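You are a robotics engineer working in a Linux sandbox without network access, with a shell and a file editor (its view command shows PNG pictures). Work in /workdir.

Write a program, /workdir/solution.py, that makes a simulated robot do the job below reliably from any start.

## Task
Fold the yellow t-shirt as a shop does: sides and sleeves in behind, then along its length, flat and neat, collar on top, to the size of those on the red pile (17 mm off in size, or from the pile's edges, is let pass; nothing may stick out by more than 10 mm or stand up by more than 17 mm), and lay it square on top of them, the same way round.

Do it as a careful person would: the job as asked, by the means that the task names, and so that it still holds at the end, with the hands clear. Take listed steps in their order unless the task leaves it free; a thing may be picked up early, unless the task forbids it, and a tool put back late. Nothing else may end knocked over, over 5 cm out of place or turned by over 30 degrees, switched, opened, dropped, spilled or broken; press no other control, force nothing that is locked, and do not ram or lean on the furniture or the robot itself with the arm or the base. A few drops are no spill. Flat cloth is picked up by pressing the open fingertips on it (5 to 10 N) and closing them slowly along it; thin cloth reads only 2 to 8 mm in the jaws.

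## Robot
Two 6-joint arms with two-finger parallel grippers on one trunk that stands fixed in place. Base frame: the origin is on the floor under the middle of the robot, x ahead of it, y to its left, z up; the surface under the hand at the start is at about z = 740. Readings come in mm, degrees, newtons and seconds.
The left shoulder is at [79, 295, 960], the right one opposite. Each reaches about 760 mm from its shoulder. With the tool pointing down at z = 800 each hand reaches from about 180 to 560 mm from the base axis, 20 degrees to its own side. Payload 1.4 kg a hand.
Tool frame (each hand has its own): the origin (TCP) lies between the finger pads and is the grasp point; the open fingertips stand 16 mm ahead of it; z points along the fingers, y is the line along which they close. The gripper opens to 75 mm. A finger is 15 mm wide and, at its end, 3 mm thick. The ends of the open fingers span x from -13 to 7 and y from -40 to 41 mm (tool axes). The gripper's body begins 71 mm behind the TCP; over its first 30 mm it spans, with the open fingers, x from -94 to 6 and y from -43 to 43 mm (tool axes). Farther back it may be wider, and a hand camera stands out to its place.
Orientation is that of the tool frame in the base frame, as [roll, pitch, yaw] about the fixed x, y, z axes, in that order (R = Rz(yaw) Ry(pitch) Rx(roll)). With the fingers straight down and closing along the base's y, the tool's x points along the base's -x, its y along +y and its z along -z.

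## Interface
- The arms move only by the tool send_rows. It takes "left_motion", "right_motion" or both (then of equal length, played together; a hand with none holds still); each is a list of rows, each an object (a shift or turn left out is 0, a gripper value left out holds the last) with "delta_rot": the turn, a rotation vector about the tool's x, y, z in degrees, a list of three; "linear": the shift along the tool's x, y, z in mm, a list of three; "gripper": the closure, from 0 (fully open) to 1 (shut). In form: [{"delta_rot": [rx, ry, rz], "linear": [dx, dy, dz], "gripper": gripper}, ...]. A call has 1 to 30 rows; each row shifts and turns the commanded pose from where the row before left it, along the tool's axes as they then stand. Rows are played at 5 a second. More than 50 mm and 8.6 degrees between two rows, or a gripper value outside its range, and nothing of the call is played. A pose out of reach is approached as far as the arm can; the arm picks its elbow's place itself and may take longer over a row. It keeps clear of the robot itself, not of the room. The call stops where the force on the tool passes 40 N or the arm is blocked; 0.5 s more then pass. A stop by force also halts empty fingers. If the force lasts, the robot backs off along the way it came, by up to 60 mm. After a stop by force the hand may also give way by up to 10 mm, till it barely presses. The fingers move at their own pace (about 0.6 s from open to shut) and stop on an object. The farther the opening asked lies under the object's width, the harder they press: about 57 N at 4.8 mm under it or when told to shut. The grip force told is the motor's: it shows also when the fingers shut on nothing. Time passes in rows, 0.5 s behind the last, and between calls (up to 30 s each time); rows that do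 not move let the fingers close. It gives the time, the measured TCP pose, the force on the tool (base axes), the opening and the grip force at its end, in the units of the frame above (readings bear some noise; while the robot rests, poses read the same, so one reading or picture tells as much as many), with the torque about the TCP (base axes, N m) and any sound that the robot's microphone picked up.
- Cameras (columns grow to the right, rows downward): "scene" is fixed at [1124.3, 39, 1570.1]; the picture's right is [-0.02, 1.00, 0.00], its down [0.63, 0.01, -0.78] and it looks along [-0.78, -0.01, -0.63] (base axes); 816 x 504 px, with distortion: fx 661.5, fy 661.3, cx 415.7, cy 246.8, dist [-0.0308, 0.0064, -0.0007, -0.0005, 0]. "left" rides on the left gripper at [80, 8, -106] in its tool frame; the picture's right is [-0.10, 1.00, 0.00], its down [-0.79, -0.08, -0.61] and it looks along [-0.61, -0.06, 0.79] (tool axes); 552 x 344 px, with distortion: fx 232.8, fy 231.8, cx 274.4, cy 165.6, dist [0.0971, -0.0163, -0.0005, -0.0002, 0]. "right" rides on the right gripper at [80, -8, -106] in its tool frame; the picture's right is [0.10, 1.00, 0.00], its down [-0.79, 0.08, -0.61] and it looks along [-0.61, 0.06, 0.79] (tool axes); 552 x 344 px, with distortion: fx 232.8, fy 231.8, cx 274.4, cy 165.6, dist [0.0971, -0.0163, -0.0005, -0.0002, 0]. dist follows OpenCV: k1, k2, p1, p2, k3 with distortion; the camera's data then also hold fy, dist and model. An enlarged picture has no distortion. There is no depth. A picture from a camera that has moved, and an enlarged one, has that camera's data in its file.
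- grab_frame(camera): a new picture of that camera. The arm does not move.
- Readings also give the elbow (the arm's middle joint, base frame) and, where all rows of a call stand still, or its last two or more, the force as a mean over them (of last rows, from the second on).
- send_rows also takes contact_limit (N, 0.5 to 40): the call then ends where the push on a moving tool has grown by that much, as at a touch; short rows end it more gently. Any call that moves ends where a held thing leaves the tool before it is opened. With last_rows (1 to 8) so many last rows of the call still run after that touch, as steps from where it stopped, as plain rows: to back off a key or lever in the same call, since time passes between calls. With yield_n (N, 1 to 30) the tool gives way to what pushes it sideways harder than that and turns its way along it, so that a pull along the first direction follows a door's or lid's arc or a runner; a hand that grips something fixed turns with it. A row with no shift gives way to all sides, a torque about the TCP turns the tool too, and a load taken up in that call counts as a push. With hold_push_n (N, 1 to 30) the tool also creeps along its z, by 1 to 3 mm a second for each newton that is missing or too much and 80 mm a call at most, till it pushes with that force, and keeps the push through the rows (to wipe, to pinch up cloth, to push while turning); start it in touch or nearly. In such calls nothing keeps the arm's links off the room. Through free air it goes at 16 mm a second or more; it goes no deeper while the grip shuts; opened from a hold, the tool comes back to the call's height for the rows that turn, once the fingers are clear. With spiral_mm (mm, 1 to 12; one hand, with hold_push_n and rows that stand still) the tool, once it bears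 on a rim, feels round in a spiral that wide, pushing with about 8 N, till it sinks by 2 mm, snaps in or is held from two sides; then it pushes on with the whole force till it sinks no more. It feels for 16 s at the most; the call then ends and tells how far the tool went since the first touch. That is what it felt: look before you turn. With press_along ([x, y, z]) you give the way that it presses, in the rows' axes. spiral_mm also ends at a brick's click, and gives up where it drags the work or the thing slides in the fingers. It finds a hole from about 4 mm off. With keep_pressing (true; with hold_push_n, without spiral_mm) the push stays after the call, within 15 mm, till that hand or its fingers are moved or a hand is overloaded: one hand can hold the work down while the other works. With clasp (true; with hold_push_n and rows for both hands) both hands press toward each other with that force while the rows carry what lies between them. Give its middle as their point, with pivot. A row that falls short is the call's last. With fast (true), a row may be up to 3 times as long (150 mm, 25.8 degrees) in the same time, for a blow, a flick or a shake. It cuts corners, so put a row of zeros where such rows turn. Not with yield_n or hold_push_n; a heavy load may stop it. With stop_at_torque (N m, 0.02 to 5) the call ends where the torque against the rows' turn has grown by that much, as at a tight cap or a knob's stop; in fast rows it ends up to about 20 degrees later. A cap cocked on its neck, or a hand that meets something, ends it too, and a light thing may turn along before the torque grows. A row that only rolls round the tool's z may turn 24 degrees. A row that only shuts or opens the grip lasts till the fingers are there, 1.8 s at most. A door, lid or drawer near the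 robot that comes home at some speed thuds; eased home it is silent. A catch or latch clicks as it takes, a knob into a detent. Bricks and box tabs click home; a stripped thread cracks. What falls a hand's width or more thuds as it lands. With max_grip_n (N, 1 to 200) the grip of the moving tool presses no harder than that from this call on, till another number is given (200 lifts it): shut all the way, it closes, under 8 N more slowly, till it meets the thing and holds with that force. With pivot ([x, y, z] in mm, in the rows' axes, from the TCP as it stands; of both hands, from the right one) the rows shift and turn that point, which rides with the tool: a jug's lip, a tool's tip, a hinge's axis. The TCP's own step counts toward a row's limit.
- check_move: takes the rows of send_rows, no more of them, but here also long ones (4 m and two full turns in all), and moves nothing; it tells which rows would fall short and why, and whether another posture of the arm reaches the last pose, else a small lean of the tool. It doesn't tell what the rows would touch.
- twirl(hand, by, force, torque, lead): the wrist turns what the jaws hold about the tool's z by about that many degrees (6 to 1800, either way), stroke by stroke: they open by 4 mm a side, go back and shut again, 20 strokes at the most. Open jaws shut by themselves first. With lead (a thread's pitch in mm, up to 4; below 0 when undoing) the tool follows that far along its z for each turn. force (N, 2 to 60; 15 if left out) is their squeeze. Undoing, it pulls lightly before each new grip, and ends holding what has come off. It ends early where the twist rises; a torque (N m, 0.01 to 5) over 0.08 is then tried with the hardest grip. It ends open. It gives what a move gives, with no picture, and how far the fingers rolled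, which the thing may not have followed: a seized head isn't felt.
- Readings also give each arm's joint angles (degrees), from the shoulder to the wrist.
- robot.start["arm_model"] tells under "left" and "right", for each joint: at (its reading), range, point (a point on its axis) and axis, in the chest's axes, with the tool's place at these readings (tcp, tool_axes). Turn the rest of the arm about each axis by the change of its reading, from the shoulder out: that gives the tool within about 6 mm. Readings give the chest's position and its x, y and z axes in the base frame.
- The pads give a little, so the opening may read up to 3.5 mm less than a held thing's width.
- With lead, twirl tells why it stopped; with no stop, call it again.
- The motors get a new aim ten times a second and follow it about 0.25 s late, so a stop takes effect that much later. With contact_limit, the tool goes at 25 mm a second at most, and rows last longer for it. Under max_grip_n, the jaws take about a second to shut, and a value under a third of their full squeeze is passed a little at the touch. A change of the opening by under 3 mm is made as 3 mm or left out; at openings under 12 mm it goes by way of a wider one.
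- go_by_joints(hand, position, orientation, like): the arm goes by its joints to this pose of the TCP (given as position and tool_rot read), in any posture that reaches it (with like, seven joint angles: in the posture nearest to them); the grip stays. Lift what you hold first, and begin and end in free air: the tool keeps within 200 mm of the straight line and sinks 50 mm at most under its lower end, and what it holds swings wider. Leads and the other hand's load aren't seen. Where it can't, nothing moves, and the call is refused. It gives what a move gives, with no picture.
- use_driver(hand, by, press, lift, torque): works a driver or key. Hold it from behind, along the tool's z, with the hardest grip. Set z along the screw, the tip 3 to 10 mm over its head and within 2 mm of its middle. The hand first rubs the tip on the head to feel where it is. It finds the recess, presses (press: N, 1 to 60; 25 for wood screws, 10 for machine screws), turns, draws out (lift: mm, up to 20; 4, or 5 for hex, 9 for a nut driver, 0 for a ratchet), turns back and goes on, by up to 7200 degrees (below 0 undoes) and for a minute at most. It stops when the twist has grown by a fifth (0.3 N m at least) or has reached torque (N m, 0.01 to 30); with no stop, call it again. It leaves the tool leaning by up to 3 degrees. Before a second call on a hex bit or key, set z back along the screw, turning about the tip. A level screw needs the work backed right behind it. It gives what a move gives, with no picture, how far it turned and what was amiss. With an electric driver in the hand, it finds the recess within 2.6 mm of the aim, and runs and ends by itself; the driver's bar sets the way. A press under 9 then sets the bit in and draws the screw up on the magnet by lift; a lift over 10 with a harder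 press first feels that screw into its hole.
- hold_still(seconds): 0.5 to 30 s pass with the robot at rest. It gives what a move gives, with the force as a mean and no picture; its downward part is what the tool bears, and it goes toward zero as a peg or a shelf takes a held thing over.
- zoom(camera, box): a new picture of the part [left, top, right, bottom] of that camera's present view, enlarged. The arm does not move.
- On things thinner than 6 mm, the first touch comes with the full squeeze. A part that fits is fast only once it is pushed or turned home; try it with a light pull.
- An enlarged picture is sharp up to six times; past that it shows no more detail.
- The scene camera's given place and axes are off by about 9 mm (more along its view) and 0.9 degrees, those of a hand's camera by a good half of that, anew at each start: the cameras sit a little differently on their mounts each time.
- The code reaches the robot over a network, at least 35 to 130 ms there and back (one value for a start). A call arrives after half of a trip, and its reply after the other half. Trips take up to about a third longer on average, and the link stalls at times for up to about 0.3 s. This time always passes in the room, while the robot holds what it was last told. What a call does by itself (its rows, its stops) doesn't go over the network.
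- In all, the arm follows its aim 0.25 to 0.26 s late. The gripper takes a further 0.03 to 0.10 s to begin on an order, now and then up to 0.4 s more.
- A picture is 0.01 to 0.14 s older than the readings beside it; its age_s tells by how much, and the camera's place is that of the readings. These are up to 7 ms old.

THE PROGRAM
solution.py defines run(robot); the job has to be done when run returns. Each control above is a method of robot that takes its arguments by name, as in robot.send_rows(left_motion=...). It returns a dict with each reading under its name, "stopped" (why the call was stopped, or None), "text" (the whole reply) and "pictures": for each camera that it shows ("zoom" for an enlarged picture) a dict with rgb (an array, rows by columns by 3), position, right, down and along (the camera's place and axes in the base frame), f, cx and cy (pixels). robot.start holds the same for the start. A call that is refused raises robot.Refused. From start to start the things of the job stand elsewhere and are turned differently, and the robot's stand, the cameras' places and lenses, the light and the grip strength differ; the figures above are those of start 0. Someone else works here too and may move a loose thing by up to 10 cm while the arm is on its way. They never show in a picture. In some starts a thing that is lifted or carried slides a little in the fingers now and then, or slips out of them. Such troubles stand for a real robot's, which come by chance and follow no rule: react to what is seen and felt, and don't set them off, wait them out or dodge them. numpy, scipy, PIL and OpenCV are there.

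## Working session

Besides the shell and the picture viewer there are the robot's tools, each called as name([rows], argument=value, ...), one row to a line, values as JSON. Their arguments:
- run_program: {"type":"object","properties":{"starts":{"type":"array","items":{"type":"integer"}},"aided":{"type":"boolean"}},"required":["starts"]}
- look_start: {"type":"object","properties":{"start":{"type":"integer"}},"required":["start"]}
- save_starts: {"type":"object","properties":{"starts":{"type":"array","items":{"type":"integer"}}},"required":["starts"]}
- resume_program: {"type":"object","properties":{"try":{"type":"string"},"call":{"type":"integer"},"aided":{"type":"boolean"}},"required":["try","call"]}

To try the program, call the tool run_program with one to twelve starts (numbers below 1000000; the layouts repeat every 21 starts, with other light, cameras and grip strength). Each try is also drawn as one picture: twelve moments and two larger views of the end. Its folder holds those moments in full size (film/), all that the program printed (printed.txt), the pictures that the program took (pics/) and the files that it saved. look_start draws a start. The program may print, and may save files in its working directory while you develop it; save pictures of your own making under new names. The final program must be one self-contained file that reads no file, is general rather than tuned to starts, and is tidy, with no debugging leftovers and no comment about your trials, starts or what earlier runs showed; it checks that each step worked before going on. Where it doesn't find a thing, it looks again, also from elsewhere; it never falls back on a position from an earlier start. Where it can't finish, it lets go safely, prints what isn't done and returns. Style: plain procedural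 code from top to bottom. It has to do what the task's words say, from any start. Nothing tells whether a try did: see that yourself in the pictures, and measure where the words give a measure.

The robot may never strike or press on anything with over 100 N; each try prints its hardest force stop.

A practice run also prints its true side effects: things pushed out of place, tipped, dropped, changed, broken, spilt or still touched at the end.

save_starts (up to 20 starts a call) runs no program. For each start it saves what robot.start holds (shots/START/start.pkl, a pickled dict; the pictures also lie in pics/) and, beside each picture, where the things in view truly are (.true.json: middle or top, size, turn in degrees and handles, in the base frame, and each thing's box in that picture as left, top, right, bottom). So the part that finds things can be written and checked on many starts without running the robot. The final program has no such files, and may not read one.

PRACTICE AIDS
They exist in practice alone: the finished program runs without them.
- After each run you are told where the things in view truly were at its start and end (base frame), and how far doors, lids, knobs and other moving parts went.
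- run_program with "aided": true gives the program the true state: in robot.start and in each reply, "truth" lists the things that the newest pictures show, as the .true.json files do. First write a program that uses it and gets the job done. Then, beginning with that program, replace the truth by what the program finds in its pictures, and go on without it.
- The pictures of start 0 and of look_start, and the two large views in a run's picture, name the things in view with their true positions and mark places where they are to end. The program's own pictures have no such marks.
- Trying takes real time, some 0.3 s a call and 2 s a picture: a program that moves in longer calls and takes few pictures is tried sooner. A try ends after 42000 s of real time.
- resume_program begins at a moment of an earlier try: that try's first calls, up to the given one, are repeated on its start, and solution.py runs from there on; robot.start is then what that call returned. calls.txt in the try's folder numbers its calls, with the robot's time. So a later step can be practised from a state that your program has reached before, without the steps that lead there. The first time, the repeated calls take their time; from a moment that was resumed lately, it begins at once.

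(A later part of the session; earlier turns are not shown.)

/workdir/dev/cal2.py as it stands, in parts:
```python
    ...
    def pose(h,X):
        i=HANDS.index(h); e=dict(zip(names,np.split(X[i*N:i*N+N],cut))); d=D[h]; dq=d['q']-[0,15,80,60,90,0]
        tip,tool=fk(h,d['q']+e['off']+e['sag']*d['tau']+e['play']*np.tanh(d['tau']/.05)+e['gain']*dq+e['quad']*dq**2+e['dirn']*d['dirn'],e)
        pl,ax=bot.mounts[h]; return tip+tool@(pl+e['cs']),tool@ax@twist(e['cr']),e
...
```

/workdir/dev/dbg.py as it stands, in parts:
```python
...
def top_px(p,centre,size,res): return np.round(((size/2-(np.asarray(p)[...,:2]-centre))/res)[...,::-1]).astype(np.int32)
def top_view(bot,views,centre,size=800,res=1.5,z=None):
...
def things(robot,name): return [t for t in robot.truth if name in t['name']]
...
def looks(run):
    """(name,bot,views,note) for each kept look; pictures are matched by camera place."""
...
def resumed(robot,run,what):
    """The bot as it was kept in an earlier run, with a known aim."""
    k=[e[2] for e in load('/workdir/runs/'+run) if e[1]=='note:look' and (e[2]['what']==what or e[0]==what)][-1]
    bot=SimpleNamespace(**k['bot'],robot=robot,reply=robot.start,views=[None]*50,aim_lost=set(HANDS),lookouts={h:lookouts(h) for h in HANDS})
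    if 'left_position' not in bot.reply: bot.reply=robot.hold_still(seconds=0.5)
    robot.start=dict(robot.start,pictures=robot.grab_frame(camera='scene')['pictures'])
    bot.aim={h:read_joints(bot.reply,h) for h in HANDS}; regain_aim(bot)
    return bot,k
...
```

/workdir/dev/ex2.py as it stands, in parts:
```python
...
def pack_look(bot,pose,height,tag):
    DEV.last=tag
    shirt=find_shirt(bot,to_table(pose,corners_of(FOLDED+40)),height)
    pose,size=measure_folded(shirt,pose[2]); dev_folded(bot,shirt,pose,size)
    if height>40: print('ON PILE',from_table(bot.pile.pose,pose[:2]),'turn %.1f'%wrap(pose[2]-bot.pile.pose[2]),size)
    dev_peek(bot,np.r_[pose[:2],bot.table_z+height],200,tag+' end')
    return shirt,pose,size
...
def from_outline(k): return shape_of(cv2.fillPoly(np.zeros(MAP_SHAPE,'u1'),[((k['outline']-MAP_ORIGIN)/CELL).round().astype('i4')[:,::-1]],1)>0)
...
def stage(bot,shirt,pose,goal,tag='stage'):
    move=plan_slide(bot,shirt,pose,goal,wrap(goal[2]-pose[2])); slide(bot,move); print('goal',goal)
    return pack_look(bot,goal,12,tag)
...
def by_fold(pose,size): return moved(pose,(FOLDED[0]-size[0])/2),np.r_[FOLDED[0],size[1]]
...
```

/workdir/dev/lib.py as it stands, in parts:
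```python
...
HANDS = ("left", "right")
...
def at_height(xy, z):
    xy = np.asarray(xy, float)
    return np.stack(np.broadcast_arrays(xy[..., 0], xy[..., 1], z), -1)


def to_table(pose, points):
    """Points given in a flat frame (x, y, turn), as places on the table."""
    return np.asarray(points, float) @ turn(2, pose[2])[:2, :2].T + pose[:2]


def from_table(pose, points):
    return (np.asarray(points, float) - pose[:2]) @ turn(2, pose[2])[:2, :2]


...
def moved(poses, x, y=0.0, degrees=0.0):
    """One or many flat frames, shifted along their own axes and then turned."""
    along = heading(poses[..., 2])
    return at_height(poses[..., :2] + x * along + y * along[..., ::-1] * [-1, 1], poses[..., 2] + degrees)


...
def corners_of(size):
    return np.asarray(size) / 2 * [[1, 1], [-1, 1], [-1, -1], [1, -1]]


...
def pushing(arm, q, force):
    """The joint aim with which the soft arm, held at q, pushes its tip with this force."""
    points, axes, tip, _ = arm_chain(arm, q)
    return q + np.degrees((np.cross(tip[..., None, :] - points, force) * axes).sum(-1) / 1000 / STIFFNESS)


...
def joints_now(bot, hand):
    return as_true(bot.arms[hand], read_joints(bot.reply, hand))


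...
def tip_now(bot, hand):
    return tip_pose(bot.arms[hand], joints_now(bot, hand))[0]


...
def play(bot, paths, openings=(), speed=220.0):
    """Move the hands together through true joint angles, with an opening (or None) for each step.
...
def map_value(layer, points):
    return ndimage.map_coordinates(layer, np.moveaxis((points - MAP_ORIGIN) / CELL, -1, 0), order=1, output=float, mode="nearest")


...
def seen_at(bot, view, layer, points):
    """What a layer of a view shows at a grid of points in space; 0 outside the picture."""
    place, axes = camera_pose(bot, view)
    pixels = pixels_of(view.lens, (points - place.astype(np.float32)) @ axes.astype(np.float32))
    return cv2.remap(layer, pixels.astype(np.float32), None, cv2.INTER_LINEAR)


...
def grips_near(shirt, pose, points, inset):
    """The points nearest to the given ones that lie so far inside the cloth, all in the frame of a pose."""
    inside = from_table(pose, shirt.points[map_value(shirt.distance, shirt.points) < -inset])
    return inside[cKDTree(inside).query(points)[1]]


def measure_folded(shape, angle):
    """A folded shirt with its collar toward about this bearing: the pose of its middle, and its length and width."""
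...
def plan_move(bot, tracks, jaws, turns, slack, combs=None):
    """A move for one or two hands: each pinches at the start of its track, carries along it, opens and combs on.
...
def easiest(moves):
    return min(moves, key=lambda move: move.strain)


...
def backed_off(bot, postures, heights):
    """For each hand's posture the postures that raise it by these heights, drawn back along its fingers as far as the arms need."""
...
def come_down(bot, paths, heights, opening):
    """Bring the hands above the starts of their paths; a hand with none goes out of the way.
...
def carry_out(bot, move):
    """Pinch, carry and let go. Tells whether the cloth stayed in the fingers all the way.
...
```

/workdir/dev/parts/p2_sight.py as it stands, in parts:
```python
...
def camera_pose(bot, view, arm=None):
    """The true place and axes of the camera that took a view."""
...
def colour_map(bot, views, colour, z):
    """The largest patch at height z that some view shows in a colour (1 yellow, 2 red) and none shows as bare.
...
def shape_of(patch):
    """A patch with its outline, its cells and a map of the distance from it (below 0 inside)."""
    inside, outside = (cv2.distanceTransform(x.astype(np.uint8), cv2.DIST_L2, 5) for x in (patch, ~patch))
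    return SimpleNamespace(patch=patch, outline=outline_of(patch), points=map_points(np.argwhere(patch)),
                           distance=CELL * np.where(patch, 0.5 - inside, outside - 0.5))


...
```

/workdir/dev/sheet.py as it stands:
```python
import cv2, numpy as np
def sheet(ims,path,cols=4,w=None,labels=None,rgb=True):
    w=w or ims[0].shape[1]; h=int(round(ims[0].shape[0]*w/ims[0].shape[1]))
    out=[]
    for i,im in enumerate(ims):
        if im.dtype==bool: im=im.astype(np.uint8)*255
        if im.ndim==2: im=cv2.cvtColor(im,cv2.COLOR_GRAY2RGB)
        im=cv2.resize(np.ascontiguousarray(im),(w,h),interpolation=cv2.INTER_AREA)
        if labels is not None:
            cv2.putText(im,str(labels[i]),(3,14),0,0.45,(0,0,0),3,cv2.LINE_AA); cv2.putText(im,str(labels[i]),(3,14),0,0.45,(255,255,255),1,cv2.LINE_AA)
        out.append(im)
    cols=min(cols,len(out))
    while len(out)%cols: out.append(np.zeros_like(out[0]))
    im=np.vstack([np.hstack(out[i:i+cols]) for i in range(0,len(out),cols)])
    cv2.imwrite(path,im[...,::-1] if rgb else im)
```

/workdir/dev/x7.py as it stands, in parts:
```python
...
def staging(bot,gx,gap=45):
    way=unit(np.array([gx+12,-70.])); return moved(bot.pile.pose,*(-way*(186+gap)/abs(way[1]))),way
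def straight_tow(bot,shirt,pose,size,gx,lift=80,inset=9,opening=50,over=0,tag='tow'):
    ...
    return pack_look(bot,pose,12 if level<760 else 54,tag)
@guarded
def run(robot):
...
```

View /workdir/view/a.png

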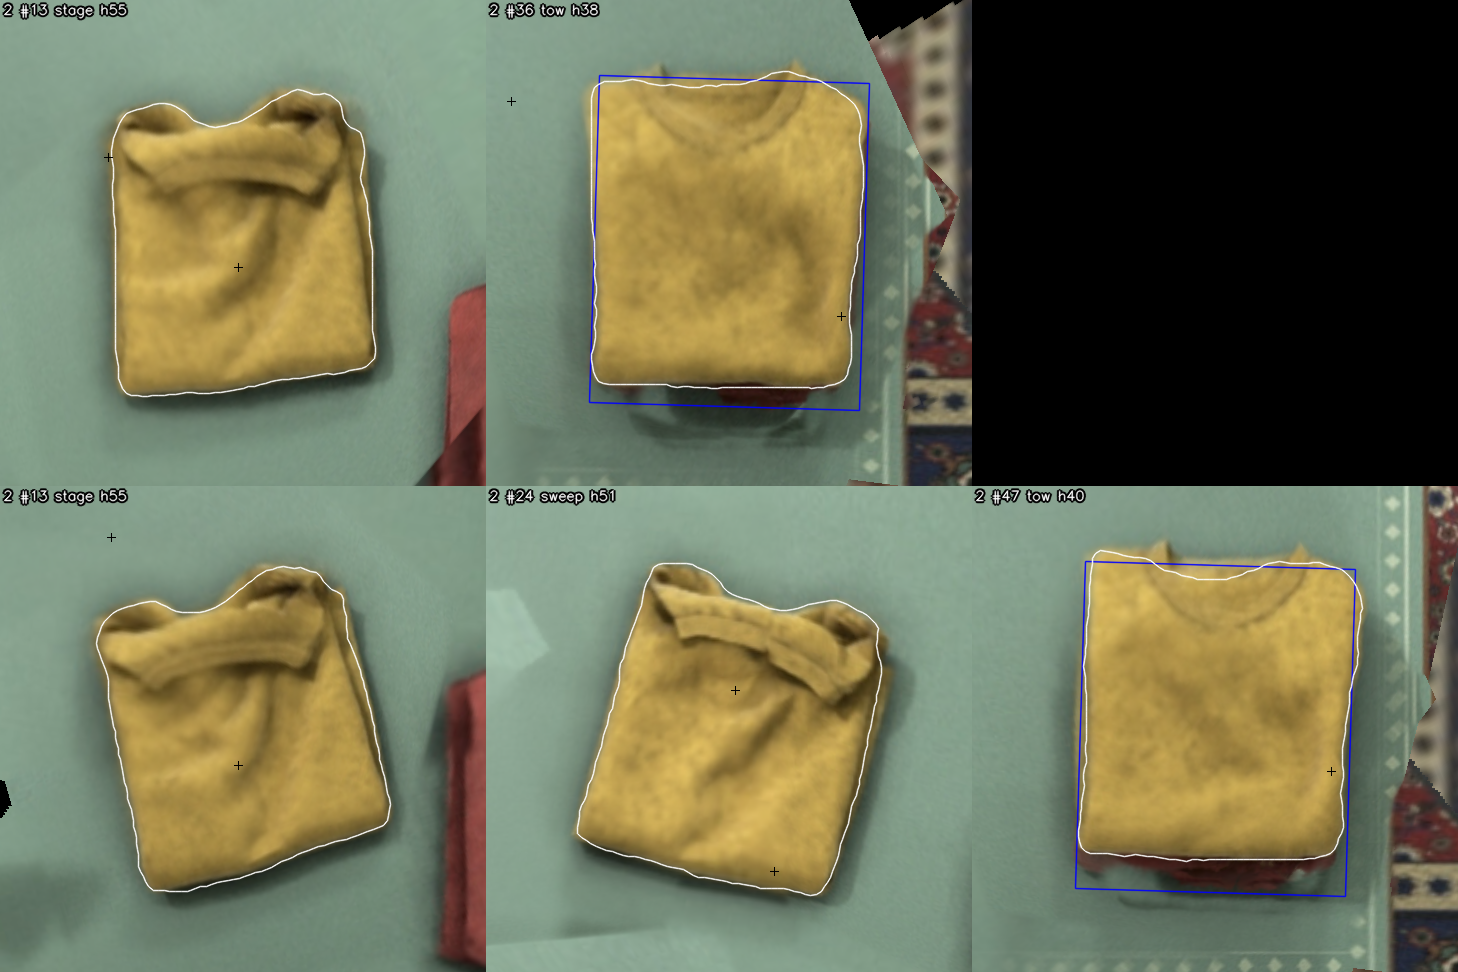

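```bash
cd /workdir/dev; cat > t_height.py <<'EOF'
from dbg import *
def height_map(bot,views,pose,base,win=5.0):
    grid=to_table(pose,np.moveaxis(np.mgrid[130:-131:-2,110:-111:-2],0,-1)); levels=np.arange(0,71,2.0)
    views=[v for v in views if v.camera in HANDS]
    lights=[np.log(v.rgb[...,:2].mean(-1,dtype='f4')+4) for v in views]
    scores=[]
    for z in levels:
        P=at_height(grid,base+z).astype('f4')
        W=np.array([seen_at(bot,v,v.masks[...,1].copy(),P)>127 for v in views],'f4')
        I=np.array([seen_at(bot,v,l,P) for v,l in zip(views,lights)])
        blur=lambda x,s:ndimage.gaussian_filter(x,(0,s,s))
        D=(blur(I*W,0.7)/(blur(W,0.7)+1e-6)-blur(I*W,3)/(blur(W,3)+1e-6))*W
        D/=np.sqrt(blur(D**2,win)+1e-5)
        S=D.sum(0)**2-(D**2).sum(0); N=W.sum(0)**2-W.sum(0)
        scores.append(ndimage.gaussian_filter(S,win)/(ndimage.gaussian_filter(N,win)+0.5))
    scores=np.array(scores); return levels[scores.argmax(0)],scores.max(0),grid
ims=[];lab=[]
for r in sys.argv[1:]:
    for name,bot,views,k in looks(r):
        if k['height']<10: continue
        on=k['height']>40; base=bot.pile.top if on else bot.table_z
        from ex2 import from_outline
        s=from_outline(k)
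        y=[t for t in k.get('truth') or [] if 'yellow' in t['name']]
        try: pose,size=measure_folded(s,bot.pile.pose[2])
        except Exception: continue
        t=time.time(); H,Q,grid=height_map(bot,views,pose,base); ok=(map_value(s.distance,grid)<-6)&(Q>0.3)
        if ok.sum()<100: continue
        print(r,name,'true',y[0]['top_z']-(782 if on else 740),'median',np.median(H[ok]),'p99',np.percentile(H[ok],99),'max',H[ok].max(),'Q %.2f'%np.median(Q[ok]),'ok %.2f'%(ok.sum()*4/len(s.points)/4),len(views),'%.1fs'%(time.time()-t))
        im=cv2.applyColorMap(np.clip(H*255/60,0,255).astype('u1'),cv2.COLORMAP_JET)[...,::-1]*ok[...,None]
        tv=top_view(bot,[v for v in views if v.camera in HANDS],pose[:2],262,1.0,base+24)
        ims.append(np.hstack([cv2.resize(im.astype('u1'),None,fx=2,fy=2),tv[:262]])); lab.append(f"{r} {name} h{y[0]['top_z']-(782 if on else 740):.0f}")
sheet(ims,'/workdir/view/a.png',4,labels=lab)
EOF
./py t_height.py 026_start2 027_start2 024_start2 017_start12 017_start2
```

```text
026_start2 stage true 55.0 median 30.0 p99 54.0 max 60.0 Q 0.56 ok 0.86 5 0.4s
026_start2 tow true 38.0 median 24.0 p99 46.0 max 62.0 Q 0.60 ok 0.87 7 0.5s
027_start2 stage true 55.0 median 30.0 p99 46.0 max 48.0 Q 0.54 ok 0.77 5 0.4s
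027_start2 sweep true 51.0 median 24.0 p99 44.0 max 62.0 Q 0.49 ok 0.80 5 0.4s
027_start2 tow true 40.0 median 26.0 p99 64.0 max 70.0 Q 0.54 ok 0.80 7 0.5s
024_start2 length true 58.0 median 32.0 p99 52.0 max 56.0 Q 0.55 ok 0.87 5 0.4s
024_start2 tow true 44.0 median 28.0 p99 70.0 max 70.0 Q 0.50 ok 0.80 5 0.4s
024_start2 draw true 44.0 median 26.0 p99 38.0 max 70.0 Q 0.54 ok 0.76 5 0.4s
017_start12 length true 48.0 median 30.0 p99 52.0 max 58.0 Q 0.55 ok 0.83 5 0.4s
017_start12 tow true 36.0 median 26.0 p99 36.0 max 36.0 Q 0.52 ok 0.85 7 0.5s
017_start12 nudge true 37.0 median 24.0 p99 36.0 max 36.0 Q 0.51 ok 0.80 7 0.6s
017_start12 nudge true 37.0 median 24.0 p99 36.0 max 36.0 Q 0.51 ok 0.81 7 0.6s
017_start2 length true 54.0 median 32.0 p99 48.0 max 64.0 Q 0.59 ok 0.86 5 0.4s
017_start2 tow true 32.0 median 26.0 p99 32.0 max 54.0 Q 0.55 ok 0.79 5 0.4s
017_start2 nudge true 33.0 median 22.0 p99 56.0 max 70.0 Q 0.59 ok 0.87 5 0.4s
017_start2 nudge true 36.0 median 22.0 p99 54.0 max 70.0 Q 0.59 ok 0.87 5 0.4s
017_start2 nudge true 40.0 median 22.0 p99 66.0 max 70.0 Q 0.59 ok 0.87 5 0.4s
```

View /workdir/view/a.png

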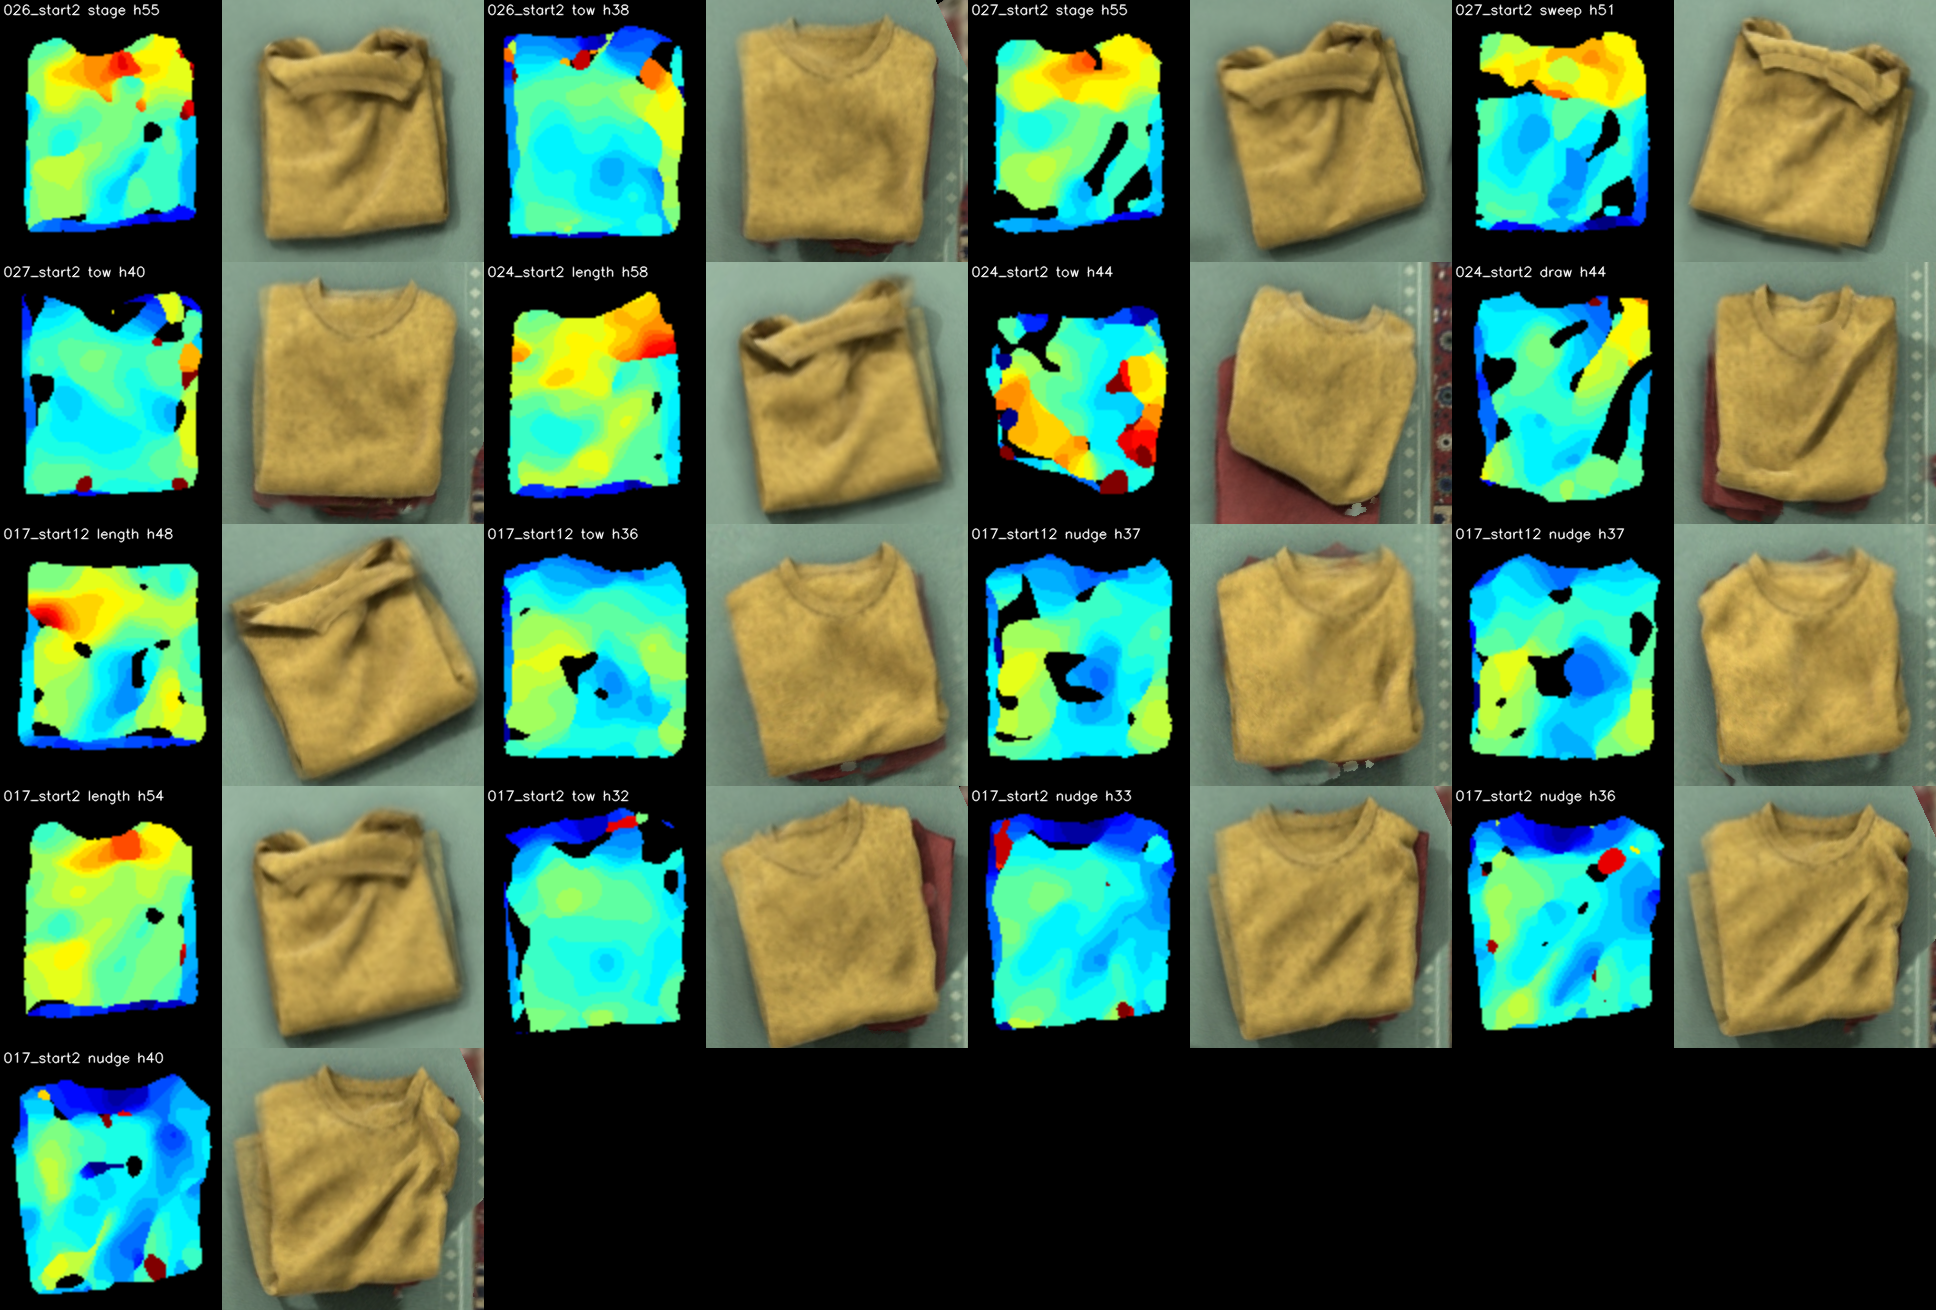

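```bash
cd /workdir/dev; cat > t_hull.py <<'EOF'
from dbg import *
ims=[];lab=[]
for r in sys.argv[1:]:
    for name,bot,views,k in looks(r):
        if k['height']<40: continue
        y=[t for t in k.get('truth') or [] if 'yellow' in t['name']]
        if not ims: print(k['truth'])
        c=bot.pile.pose[:2]; V=[v for v in views if v.camera in HANDS]; size,res=320,0.7; P=lambda p:top_px(np.array(p),c,size,res)
        im=top_view(bot,V,c,size,res,bot.pile.top+14).copy(); s=''
        for zs,col in(((12,),(255,255,255)),((1,12,23),(255,0,255))):
            sh=shape_of(np.any([colour_map(bot,views,1,bot.pile.top+z) for z in zs],0)); cv2.polylines(im,[P(sh.outline)],True,col,1,cv2.LINE_AA)
            pose,sz=measure_folded(sh,bot.pile.pose[2]); xy=from_table(bot.pile.pose,sh.outline); s+=f' | {sz} lo {xy.min(0)} hi {xy.max(0)}'
        print(r,name,s,'neck',from_table(bot.pile.pose,y[0]['neck'][:2]),[np.round(camera_pose(bot,v)[0]-np.r_[c,bot.pile.top]).astype(int).tolist() for v in V])
        cv2.polylines(im,[P(to_table(moved(bot.pile.pose,3),corners_of([229,189])))],True,(0,0,255),1,cv2.LINE_AA)
        ims.append(im); lab.append(f"{r} {name} h{y[0]['top_z']-782:.0f}")
sheet(ims,'/workdir/view/a.png',4,labels=lab)
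EOF
./py t_hull.py 026_start2 027_start2 017_start12 017_start7; sed -n 1,150p parts/p2_sight.py
```

```text
[{'name': 'yellow t-shirt', 'centre': [426.0, -252.0, 795.0], 'corners': [[326.0, -339.0, 788.0], [522.0, -350.0, 782.0], [534.0, -157.0, 784.0], [325.0, -165.0, 797.0]], 'top_z': 820.0, 'own_corners': [[501.0, -237.0, 799.0], [477.0, -287.0, 791.0], [489.0, -247.0, 787.0], [451.0, -176.0, 791.0]], 'lies_open': 0.28, 'neck': [543.0, -251.0, 782.0]}, {'name': 'folded red t-shirt', 'centre': [426.0, -261.0, 771.0], 'size': [189.0, 229.0, 21.0], 'yaw': -92.0, 'tilt': 0, 'foot_top_z': [761.0, 782.0]}, {'name': 'folded red t-shirt', 'centre': [425.0, -260.0, 750.0], 'size': [189.0, 229.0, 21.0], 'yaw': -95.0, 'tilt': 0, 'foot_top_z': [738.0, 762.0]}]
026_start2 tow  | [221.1 184.4] lo [-101.7  -92.4] hi [121.   99.3] | [232.4 188. ] lo [-104.8  -95.4] hi [129.6 102.6] neck [119.9  10.9] [[-250, 414, 432], [-66, 151, 493], [-250, 414, 432], [27, -93, 512], [-250, 413, 432], [-105, 22, 502]]
027_start2 tow  | [211.2 182.7] lo [ -92.8 -100.3] hi [122.5  94.2] | [222.8 186.7] lo [ -95.8 -100.9] hi [128.6  96.8] neck [124.3  -1. ] [[-247, 413, 433], [-63, 153, 494], [23, 494, 406], [29, -92, 511], [-249, 412, 435], [-13, -86, 360]]
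017_start12 tow  | [215.5 193.5] lo [-98.3 -90.6] hi [119.5 114. ] | [218.6 197.8] lo [-103.3  -94.4] hi [121.2 114.8] neck [111.   -5.5] [[-293, 559, 428], [-138, 135, 489], [33, 585, 449], [-94, -5, 560], [-81, 692, 472], [25, 45, 348]]
017_start12 nudge  | [213.9 191.7] lo [-107.5 -107.2] hi [111.4  96.9] | [218.8 194.2] lo [-109.1 -110. ] hi [113.3  97.6] neck [ 97.1 -36.8] [[-292, 554, 429], [-143, 137, 491], [34, 587, 451], [-76, -52, 430], [-157, 643, 448], [97, 97, 369]]
017_start12 nudge  | [215.  192.5] lo [-107.5 -104. ] hi [111.2  98.6] | [216.6 194.7] lo [-109.  -105.9] hi [112.4  98.7] neck [ 99.5 -20.9] [[-287, 556, 432], [-141, 138, 490], [36, 586, 450], [-76, -53, 430], [-156, 643, 449], [5, 120, 424]]
017_start7 tow  | [206.8 209.9] lo [-107.9  -87.8] hi [116.1 151.5] | [213.8 220.3] lo [-109.2  -90.7] hi [120.9 155.1] neck [105.3   6.9] [[-270, 506, 428], [-54, 103, 456], [-68, 648, 455], [-83, -12, 455]]
017_start7 nudge  | [208.  232.5] lo [-106.8 -118.2] hi [106.3 149.1] | [213.2 234.8] lo [-107.8 -122.4] hi [114.9 153.4] neck [ 90.8 -44.5] [[-272, 504, 427], [-52, 102, 459], [-72, 648, 455], [-83, -12, 456]]
017_start7 nudge  | [206.7 227.3] lo [-109.7 -112.3] hi [104.1 138.4] | [218.7 234.4] lo [-111.6 -117.3] hi [113.4 144.9] neck [ 83.  -50.7] [[-274, 506, 431], [-55, 105, 457], [-274, 505, 431], [-82, -99, 444]]
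# ---------------------------------------------------------------- cameras

TABLE_TINT = np.array([0.175, 0.125])                    # log green over red, and over blue
# What the open and the shut gripper hide in the left hand's picture; the right hand's is its mirror image.
GRIPPER_OUTLINE = np.array([[205, 128], [228, 135], [228, 272], [268, 272], [272, 240], [328, 240], [316, 135],
                            [340, 118], [385, 175], [455, 225], [508, 288], [462, 344], [120, 344], [58, 280],
                            [110, 220], [170, 178]])
SHUT_OUTLINE = np.array([[255, 122], [294, 122], [355, 205], [415, 255], [450, 344], [99, 344], [134, 255], [190, 205]])
FINGERTIPS = np.array([[1.5, -39.5, 0], [1.5, 39.5, 0]])  # from the tip, with the gripper open
# Expected errors of an arm, in the order of arm_model, and their spread.
ARM_ERRORS = np.r_[np.zeros(6), 0, 0.05, 0.05, 0.3, 0.2, 0.2, 0, 0.1, 0.1, 0.1, 0.1, 0.15, np.zeros(9), 0, -0.9]
ARM_SPREAD = np.r_[[0.35] * 3, 2.5, 2, 2.5, 1e-3, 0.03, 0.04, 0.12, 0.15, 0.1, 1e-3, [0.05] * 5, [4] * 3, [0.35] * 3,
                   [20] * 3, 0.25, 0.3]
MID_POSTURE = np.array([0.0, 30, 105, 45, 90, 0])        # here the readings place the tip best
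SCENE_SPREAD = np.r_[[7.0] * 3, [0.7] * 3]


def gripper_mask(hand, shut=False):
    x, y = (SHUT_OUTLINE if shut else GRIPPER_OUTLINE).T
    return cv2.fillPoly(np.zeros((344, 552), np.uint8), [np.c_[x if hand == "left" else 549 - x, y]], 1) > 0


def tints(rgb):
    level = np.log(cv2.GaussianBlur(rgb.astype(np.float32), (0, 0), 0.7) + 4)
    return level[..., 1] - level[..., 0], level[..., 1] - level[..., 2], np.exp(level[..., 1])


def colour_cast(rgb):
    """A camera's cast, judged by the green of the table."""
    over_red, over_blue, light = tints(rgb)
    table = (over_red + over_blue > 0.2) & (over_red > 0.06) & (over_blue > 0) & (light > 70)
    if table.sum() < 500:
        return np.zeros(2)
    return np.array([np.median(over_red[table]), np.median(over_blue[table])]) - TABLE_TINT


def colour_masks(rgb, cast):
    """Three layers: where a picture shows the table, the yellow shirt and the red shirts."""
    over_red, over_blue, light = tints(rgb)
    over_red, over_blue = over_red - cast[0], over_blue - cast[1]
    table = (over_red + over_blue > 0.16) & (over_red > -0.01) & (over_blue > 0.02) & (over_blue < 0.33) & (light > 45)
    yellow = (over_blue >= 0.33) & (over_red > -0.08 - 0.3 * over_blue) & (over_red < 0.1)
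    red = (over_red < -0.25) & (over_blue < 0.12)
    return np.dstack([table, yellow, red]).astype(np.uint8) * 255


def rays(lens, pixels):
    """Directions, in the camera's axes, in which these pixels look."""
    matrix = np.array([[lens["f"], 0, lens["cx"]], [0, lens.get("fy", lens["f"]), lens["cy"]], [0, 0, 1]])
    flat = cv2.undistortPoints(np.asarray(pixels, float).reshape(-1, 1, 2), matrix,
                               np.asarray(lens.get("dist", np.zeros(5)), float))
    return unit(at_height(flat[:, 0], 1.0))


def pixels_of(lens, points):
    """Where points, given in the camera's axes, show in its picture."""
    x, y = (np.clip(points[..., i] / np.maximum(points[..., 2], 1e-3), -3, 3) for i in (0, 1))
    k1, k2, p1, p2 = (float(k) for k in lens.get("dist", np.zeros(5))[:4])
    r2 = np.minimum(x * x + y * y, 3)
    bulge = 1 + k1 * r2 + k2 * r2 * r2
    return np.stack([lens["cx"] + lens["f"] * (x * bulge + 2 * p1 * x * y + p2 * (r2 + 2 * x * x)),
                     lens["cy"] + lens.get("fy", lens["f"]) * (y * bulge + p1 * (r2 + 2 * y * y) + 2 * p2 * x * y)], -1)


def on_level(place, directions, z):
    return (place + directions * (z - place[2]) / np.minimum(directions[..., 2:], -1e-3))[..., :2]


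def told_pose(picture):
    axes = np.c_[picture["right"], picture["down"], picture["along"]]
    return np.array(picture["position"], float), Rotation.from_matrix(axes).as_matrix()


def table_rim(lens, table, hidden):
    """Short stretches of the table's rim in a picture, each as the rays to its two ends."""
    _, labels, stats, _ = cv2.connectedComponentsWithStats(cv2.morphologyEx(table, cv2.MORPH_OPEN, disk(2)))
    table = ((stats[:, 4] > 1500)[labels] & (labels > 0)).astype(np.uint8)
    contours = [c[:, 0] for c in cv2.findContours(table, cv2.RETR_EXTERNAL, cv2.CHAIN_APPROX_NONE)[0]]
    if not contours:
        return np.zeros((0, 2, 3))
    usable = np.pad(~hidden[4:-4, 4:-4], 4)
    ends = [rays(lens, ndimage.gaussian_filter1d(c.astype(float), 2, axis=0, mode="wrap")[::12]) for c in contours]
    flat = [(e[:, :2] / e[:, 2:] * lens["f"]).astype(np.float32) for e in ends]
    hull = cv2.convexHull(np.vstack(flat))
    stretches = []
    for contour, end, points in zip(contours, ends, flat):
        good = usable[contour[::12, 1], contour[::12, 0]] & [cv2.pointPolygonTest(hull, p.tolist(), True) < 4 for p in points]
        stretches.append(np.stack([end[:-1], end[1:]], 1)[good[:-1] & good[1:]])
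    return np.vstack(stretches)


def fingertip_pixels(bot, hand):
    """Where the open fingertips show: the tops of what stays dark in all of a hand's pictures. NaN if unclear."""
    place, axes = bot.mounts[hand]
    found = np.full((2, 2), np.nan)
    for finger, (x, y) in enumerate(pixels_of(bot.lenses[hand], (FINGERTIPS - place) @ axes).astype(int)):
        light = np.percentile([view.rgb[y - 24:y + 24, x - 28:x + 28, 1] for view in bot.views if view.camera == hand], 75, 0)
        labels, _ = ndimage.label(light < (np.median(light[:8]) + np.percentile(light[-8:], 15)) / 2)
        rows, columns = np.nonzero((labels > 0) & (labels == labels[-1, light[-1].argmin()]))
        if len(rows) > 20 and rows[0] > 0:
            found[finger] = x - 28 + columns[:5].mean(), y - 24.5 + rows[:5].mean()
    return found


def whole_view(bot, camera, picture):
    """A camera's whole picture, with its colours sorted and the marks in it that serve to calibrate."""
    lens = {key: picture[key] for key in ("f", "fy", "cx", "cy", "dist") if key in picture}
    view = SimpleNamespace(camera=camera, lens=lens, rgb=picture["rgb"], told=told_pose(picture), nudge=np.zeros(3),
                           masks=colour_masks(picture["rgb"], bot.casts[camera]))
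    hidden = np.zeros(view.rgb.shape[:2], bool)
    if camera in HANDS:
        hidden = gripper_mask(camera, bot.reply[camera + "_gripper_width"] < 25)
        view.q = read_joints(bot.reply, camera)
        view.torques = weight_torques(AS_TOLD[camera], view.q)
    view.rim = table_rim(view.lens, view.masks[..., 0].copy(), hidden)
    view.masks[hidden] = 0
    return view


def snap(bot, camera):
    return whole_view(bot, camera, bot.robot.grab_frame(camera=camera)["pictures"][camera])


def camera_pose(bot, view, arm=None):
    """The true place and axes of the camera that took a view."""
    if view.camera not in HANDS:
        return view.told[0] + bot.scene_errors[:3], view.told[1] @ twist(bot.scene_errors[3:] + view.nudge)
    arm = arm or bot.arms[view.camera]
    tip, tool = tip_pose(arm, view.q + joint_error(arm, view.torques))
    place, axes = bot.mounts[view.camera]
    return tip + tool @ (place + arm.camera_shift), tool @ axes @ twist(arm.camera_turn + view.nudge)


# ---------------------------------------------------------------- calibration on the table's rim

# Postures, the same for both arms, that work every joint while the cameras see the table.
SURVEY = np.array([[-45.0, -5, 135, 10, 120, -105], [-25, 30, 40, 55, 65, -105], [15, 35, 60, 75, 65, -90],
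                   [25, 10, 35, 80, 85, -80], [0, 30, 75, 50, 60, -60], [-50, 25, 95, 80, 45, -30],
                   [35, -15, 75, 75, 65, -35], [20, 0, 90, 70, 55, 5], [30, -15, 105, 80, 100, 40],
                   [10, 50, 40, 60, 110, 70]])[::-1]


def rim_on_table(bot, view):
    """Middles and outward bearings of a view's stretches of rim."""
    place, axes = camera_pose(bot, view)
    ends = on_level(place, view.rim @ axes.T, bot.table_z)
    return ends.mean(1), bearing(ends[:, 1] - ends[:, 0]) - 90


def rim_sides(bot, view):
```

View /workdir/view/a.png

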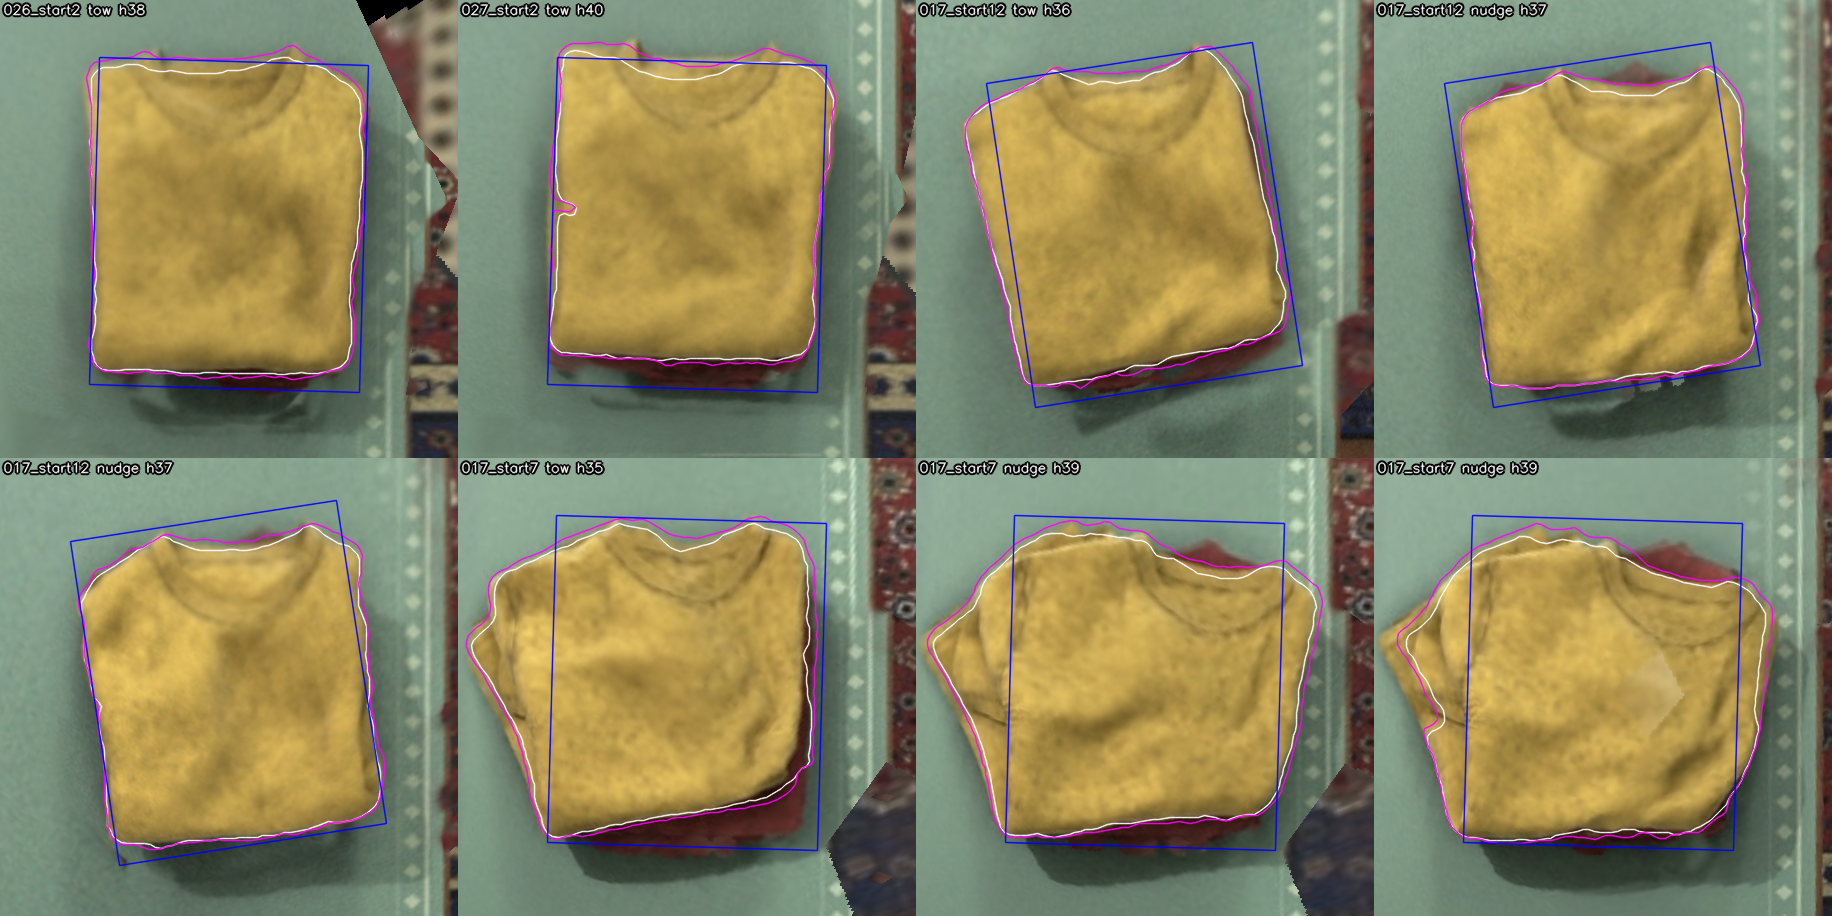

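```bash
cd /workdir/dev; python3 - <<'EOF'
s=open('x7.py').read()
s=s[:s.index('@guarded')]+'''
def top(bot,tag):
    bot.robot.grab_frame(camera='right'); print('TOP',tag,[t['top_z']-782 for t in things(bot.robot,'yellow')])
def pats(bot,pose,places,force=6):
    for x,y in places:
        p=at_height(to_table(pose,[x,y]),bot.pile.top+4)
        m=easiest(plan_move(bot,{k:np.array([p,p+[0,0,5]])},{k:pose[2]},np.zeros(2),(15,30)) for k in HANDS); k,=m.paths
        ways=come_down(bot,m.paths,(45,12),45)
        play(bot,{k:ways[k]+[m.paths[k][0]]+[pushing(bot.arms[k],m.paths[k][0],[0,0,-force])]*2},speed=200); print(' pat',tip_now(bot,k)-p)
        play(bot,backed_off(bot,{k:joints_now(bot,k)},(1,40,110)),speed=np.array([200,200,400])); top(bot,(x,y))
def fold_draw(bot,shirt,pose,size,tag='draw'):
    pose,size=by_fold(pose,size); grip=grips_near(shirt,pose,np.array([[-112.,0]]),9)[0]
    start,end=to_table(pose,grip),to_table(bot.pile.pose,grip); share=np.array([0,0,0.3,0.7,1,1]); print('draw',grip,end-start)
    track=at_height(start+share[:,None]*(end-start),bot.pile.top+np.array([0,16,24,24,18,12]))
    move=easiest(plan_move(bot,{h:track},{h:pose[2]},0*share,(20,10)) for h in HANDS)
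    move.kind,move.follows,move.speeds,move.trim,move.opening=tag,np.eye(2),120,onto_marks,46
    carry_out(bot,move); r=pack_look(bot,bot.pile.pose,54,tag); print(things(bot.robot,'red')); return r
@guarded
def run(robot):
    bot,k=resumed(robot,'017_start2',166); shirt=from_outline(k)
    pose,size=measure_folded(shirt,6); gx=-45
    import lib; lib.SLIDE_FORCE=5.5
    shirt,pose,size=stage(bot,shirt,by_fold(pose,size)[0],staging(bot,gx)[0])
    shirt,pose,size=straight_tow(bot,shirt,pose,size,gx,lift=62,inset=9,opening=44)
    pats(bot,pose,[(-50,-76),(30,-76)])
    shirt,pose,size=pack_look(bot,bot.pile.pose,54,'pats')
    fold_draw(bot,shirt,pose,size)
'''
open('x8.py','w').write(s)
EOF
cp x8.py ../solution.py
```

```text
(no output)
```

resume_program(try="017_start2", call=166, aided=true)

```text
start 2: the program ran to its end; ended at 295 s after 62 calls; force stops 0; side effects: none; picture: runs/028_start2/film.png
truly, at the start (base frame, mm): yellow t-shirt middle [394.0, 143.0, 772.0], its own corners (two of the hem, then the upper outer ends) [[329.0, 145.0, 741.0], [366.0, 137.0, 741.0], [422.0, 50.0, 741.0], [341.0, 220.0, 741.0]], the middle of its top edge [491.0, 130.0, 741.0], 22% lying open; folded red t-shirt middle [426.0, -261.0, 771.0], turned -92.0 degrees; folded red t-shirt middle [425.0, -260.0, 750.0], turned -95.0 degrees
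truly, at the end (base frame, mm): yellow t-shirt middle [413.0, -245.0, 794.0], its own corners (two of the hem, then the upper outer ends) [[489.0, -222.0, 803.0], [468.0, -271.0, 794.0], [482.0, -233.0, 795.0], [437.0, -167.0, 790.0]], the middle of its top edge [529.0, -242.0, 793.0], 27% lying open; folded red t-shirt middle [426.0, -261.0, 771.0], turned -92.0 degrees
```

```bash
cd /workdir/dev; cut -c1-260 ../runs/028_start2/printed.txt | grep -vE '^ *$|^  #'; ./py t_height.py 028_start2; cp ../view/a.png ../view/b.png; ./py t_hull.py 028_start2 | cut -c1-200; python3 -c "
import cv2,numpy as np
a=cv2.imread('/workdir/view/b.png');b=cv2.imread('/workdir/view/a.png');w=max(a.shape[1],b.shape[1])
cv2.imwrite('/workdir/view/a.png',np.vstack([np.pad(x,((0,0),(0,w-x.shape[1]),(0,0))) for x in (a,b)]))"
```

```text
wall start 11:07:25
MOVE slide strain 0.5 cost 0.0 [538.5 -30.7  -1.7] left [616.6  69.2 747.7]->[522.9 -21.7 746.6] jaws [70.3 58.3] lean [32.5 22.5] 
   slid left [-0.6 -1.8  1.1] w74.9 
goal [538.5 -30.7 358.3]
LOOK #13 after stage t=2min area 35220 views 5 {'centre': [538.0, -24.0, 755.0], 'top_z': 795.0} 
FOLDED [537.2 -27.2 363.1] [206.7 179.6] out 2.7 in -22.0 ('neck', array([40.,  3.]))
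grip [-44.3 -81. ]
MOVE tow strain 0.2 cost 0.0  right [ 506.  -110.   741.1]->[ 376.1 -338.1  796. ] jaws [93.1 88.1] lean [10.  24.8] 
   got right [0.3 4.  2.7] w6.8 
   at 3 [ 476.  -153.1  811.7] [-2.2  2.3 -1.9] twist 1.2 w 4.0 [([510.0, -92.0, 766.0], -1.1), ([426.0, -261.0, 771.0], -92.0), ([425.0, -260.0, 750.0], -95.0)]
   at 5 [ 436.6 -224.3  836.4] [-0.2  3.8 -0.8] twist -3.6 w 4.0 [([474.0, -158.0, 782.0], -0.6), ([426.0, -261.0, 771.0], -92.0), ([425.0, -260.0, 750.0], -95.0)]
   at 7 [ 393.7 -297.5  842.8] [-1.7  3.2 -1.2] twist -3.9 w 4.0 [([433.0, -219.0, 803.0], 3.9), ([426.0, -261.0, 771.0], -92.0), ([425.0, -260.0, 750.0], -95.0)]
   at 11 [ 378.4 -333.7  798.3] [1.9 0.4 2.3] twist -5.6 w 4.0 [([420.0, -247.0, 796.0], 2.9), ([426.0, -261.0, 771.0], -92.0), ([425.0, -260.0, 750.0], -95.0)]
LOOK #33 after tow t=6min area 40380 views 5 {'centre': [420.0, -246.0, 796.0], 'top_z': 822.0} [[426.0, -261.0, 771.0]]
FOLDED [ 429.6 -249.9  366.2] [220.3 186. ] out 6.3 in -15.6 ('neck', array([107.9,  -1.7]))
ON PILE [6.5 8.6] turn 7.9 [220.3 186. ]
 pat [ 1.5 -2.3  1.5]
TOP (-50, -76) [37.0]
 pat [-0.  -0.4 -0.2]
TOP (30, -76) [37.0]
LOOK #49 after pats t=8min area 40400 views 5 {'centre': [421.0, -247.0, 794.0], 'top_z': 819.0} [[426.0, -261.0, 771.0]]
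FOLDED [ 429.2 -249.7  366.3] [220.6 185.2] out 4.1 in -12.5 ('neck', array([108.1,  -3.1]))
ON PILE [6.1 8.8] turn 8.0 [220.6 185.2]
draw [-101.4    0.7] [-8.6  5.3]
MOVE draw strain 0.3 cost 0.0  left [ 330.  -260.   786.5]->[ 321.4 -254.7  794. ] jaws [6.3 2.4] lean [40. 45.] 
   got left [ 6.5  5.2 -0.9] w6.1 
   laid left [9.6 4.8 4.1] w5.4 
   trim {'left': array([-3.1,  0.5, -4.1])} {'left': array([ 3.1, -0.5,  4.1])}
   trimmed {'left': array([ 3.1, -0.5,  4.1])}
LOOK #61 after draw t=11min area 39688 views 5 {'centre': [413.0, -245.0, 794.0], 'top_z': 819.0} [[426.0, -261.0, 771.0]]
FOLDED [ 422.7 -249.3  362.4] [223.  180.4] out 5.4 in -13.2 ('neck', array([106.5,   2.9]))
ON PILE [-0.4  9. ] turn 4.1 [223.  180.4]
[{'name': 'folded red t-shirt', 'centre': [426.0, -261.0, 771.0], 'size': [189.0, 229.0, 21.0], 'yaw': -92.0, 'tilt': 0, 'foot_top_z': [761.0, 782.0]}]
cpu 7.2945061 11:17:57
028_start2 stage true 55.0 median 28.0 p99 52.0 max 58.0 Q 0.60 ok 0.87 5 0.3s
028_start2 tow true 40.0 median 24.0 p99 58.0 max 70.0 Q 0.56 ok 0.87 5 0.3s
028_start2 pats true 37.0 median 22.0 p99 64.0 max 70.0 Q 0.55 ok 0.88 5 0.3s
028_start2 draw true 37.0 median 22.0 p99 56.0 max 66.0 Q 0.55 ok 0.86 5 0.3s
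[{'name': 'yellow t-shirt', 'centre': [420.0, -246.0, 796.0], 'corners': [[327.0, -341.0, 796.0], [527.0, -334.0, 784.0], [522.0, -146.0, 788.0], [312.0, -170.0, 800.0]], 'top_z': 822.0, 'own_corners'
028_start2 tow  | [220.2 186.1] lo [-113.   -93.2] hi [120.6 110.9] | [230.1 191.5] lo [-114.2  -99.1] hi [127. 113.] neck [113.6  21.7] [[-250, 413, 431], [-66, 150, 494], [-250, 413, 431], [27, -92,
028_start2 pats  | [220.8 185.4] lo [-113.1  -92.6] hi [118.8 110.9] | [231.5 192.6] lo [-114.5  -97.2] hi [127.6 111.4] neck [113.6  20.7] [[-250, 414, 437], [-65, 153, 491], [-250, 414, 436], [28, -
028_start2 draw  | [222.7 180. ] lo [-116.6  -84.6] hi [113.1 110.3] | [232.  188.3] lo [-118.3  -90.2] hi [120.  110.4] neck [105.7  19.5] [[-246, 412, 434], [-68, 155, 493], [-246, 412, 434], [26, -
```

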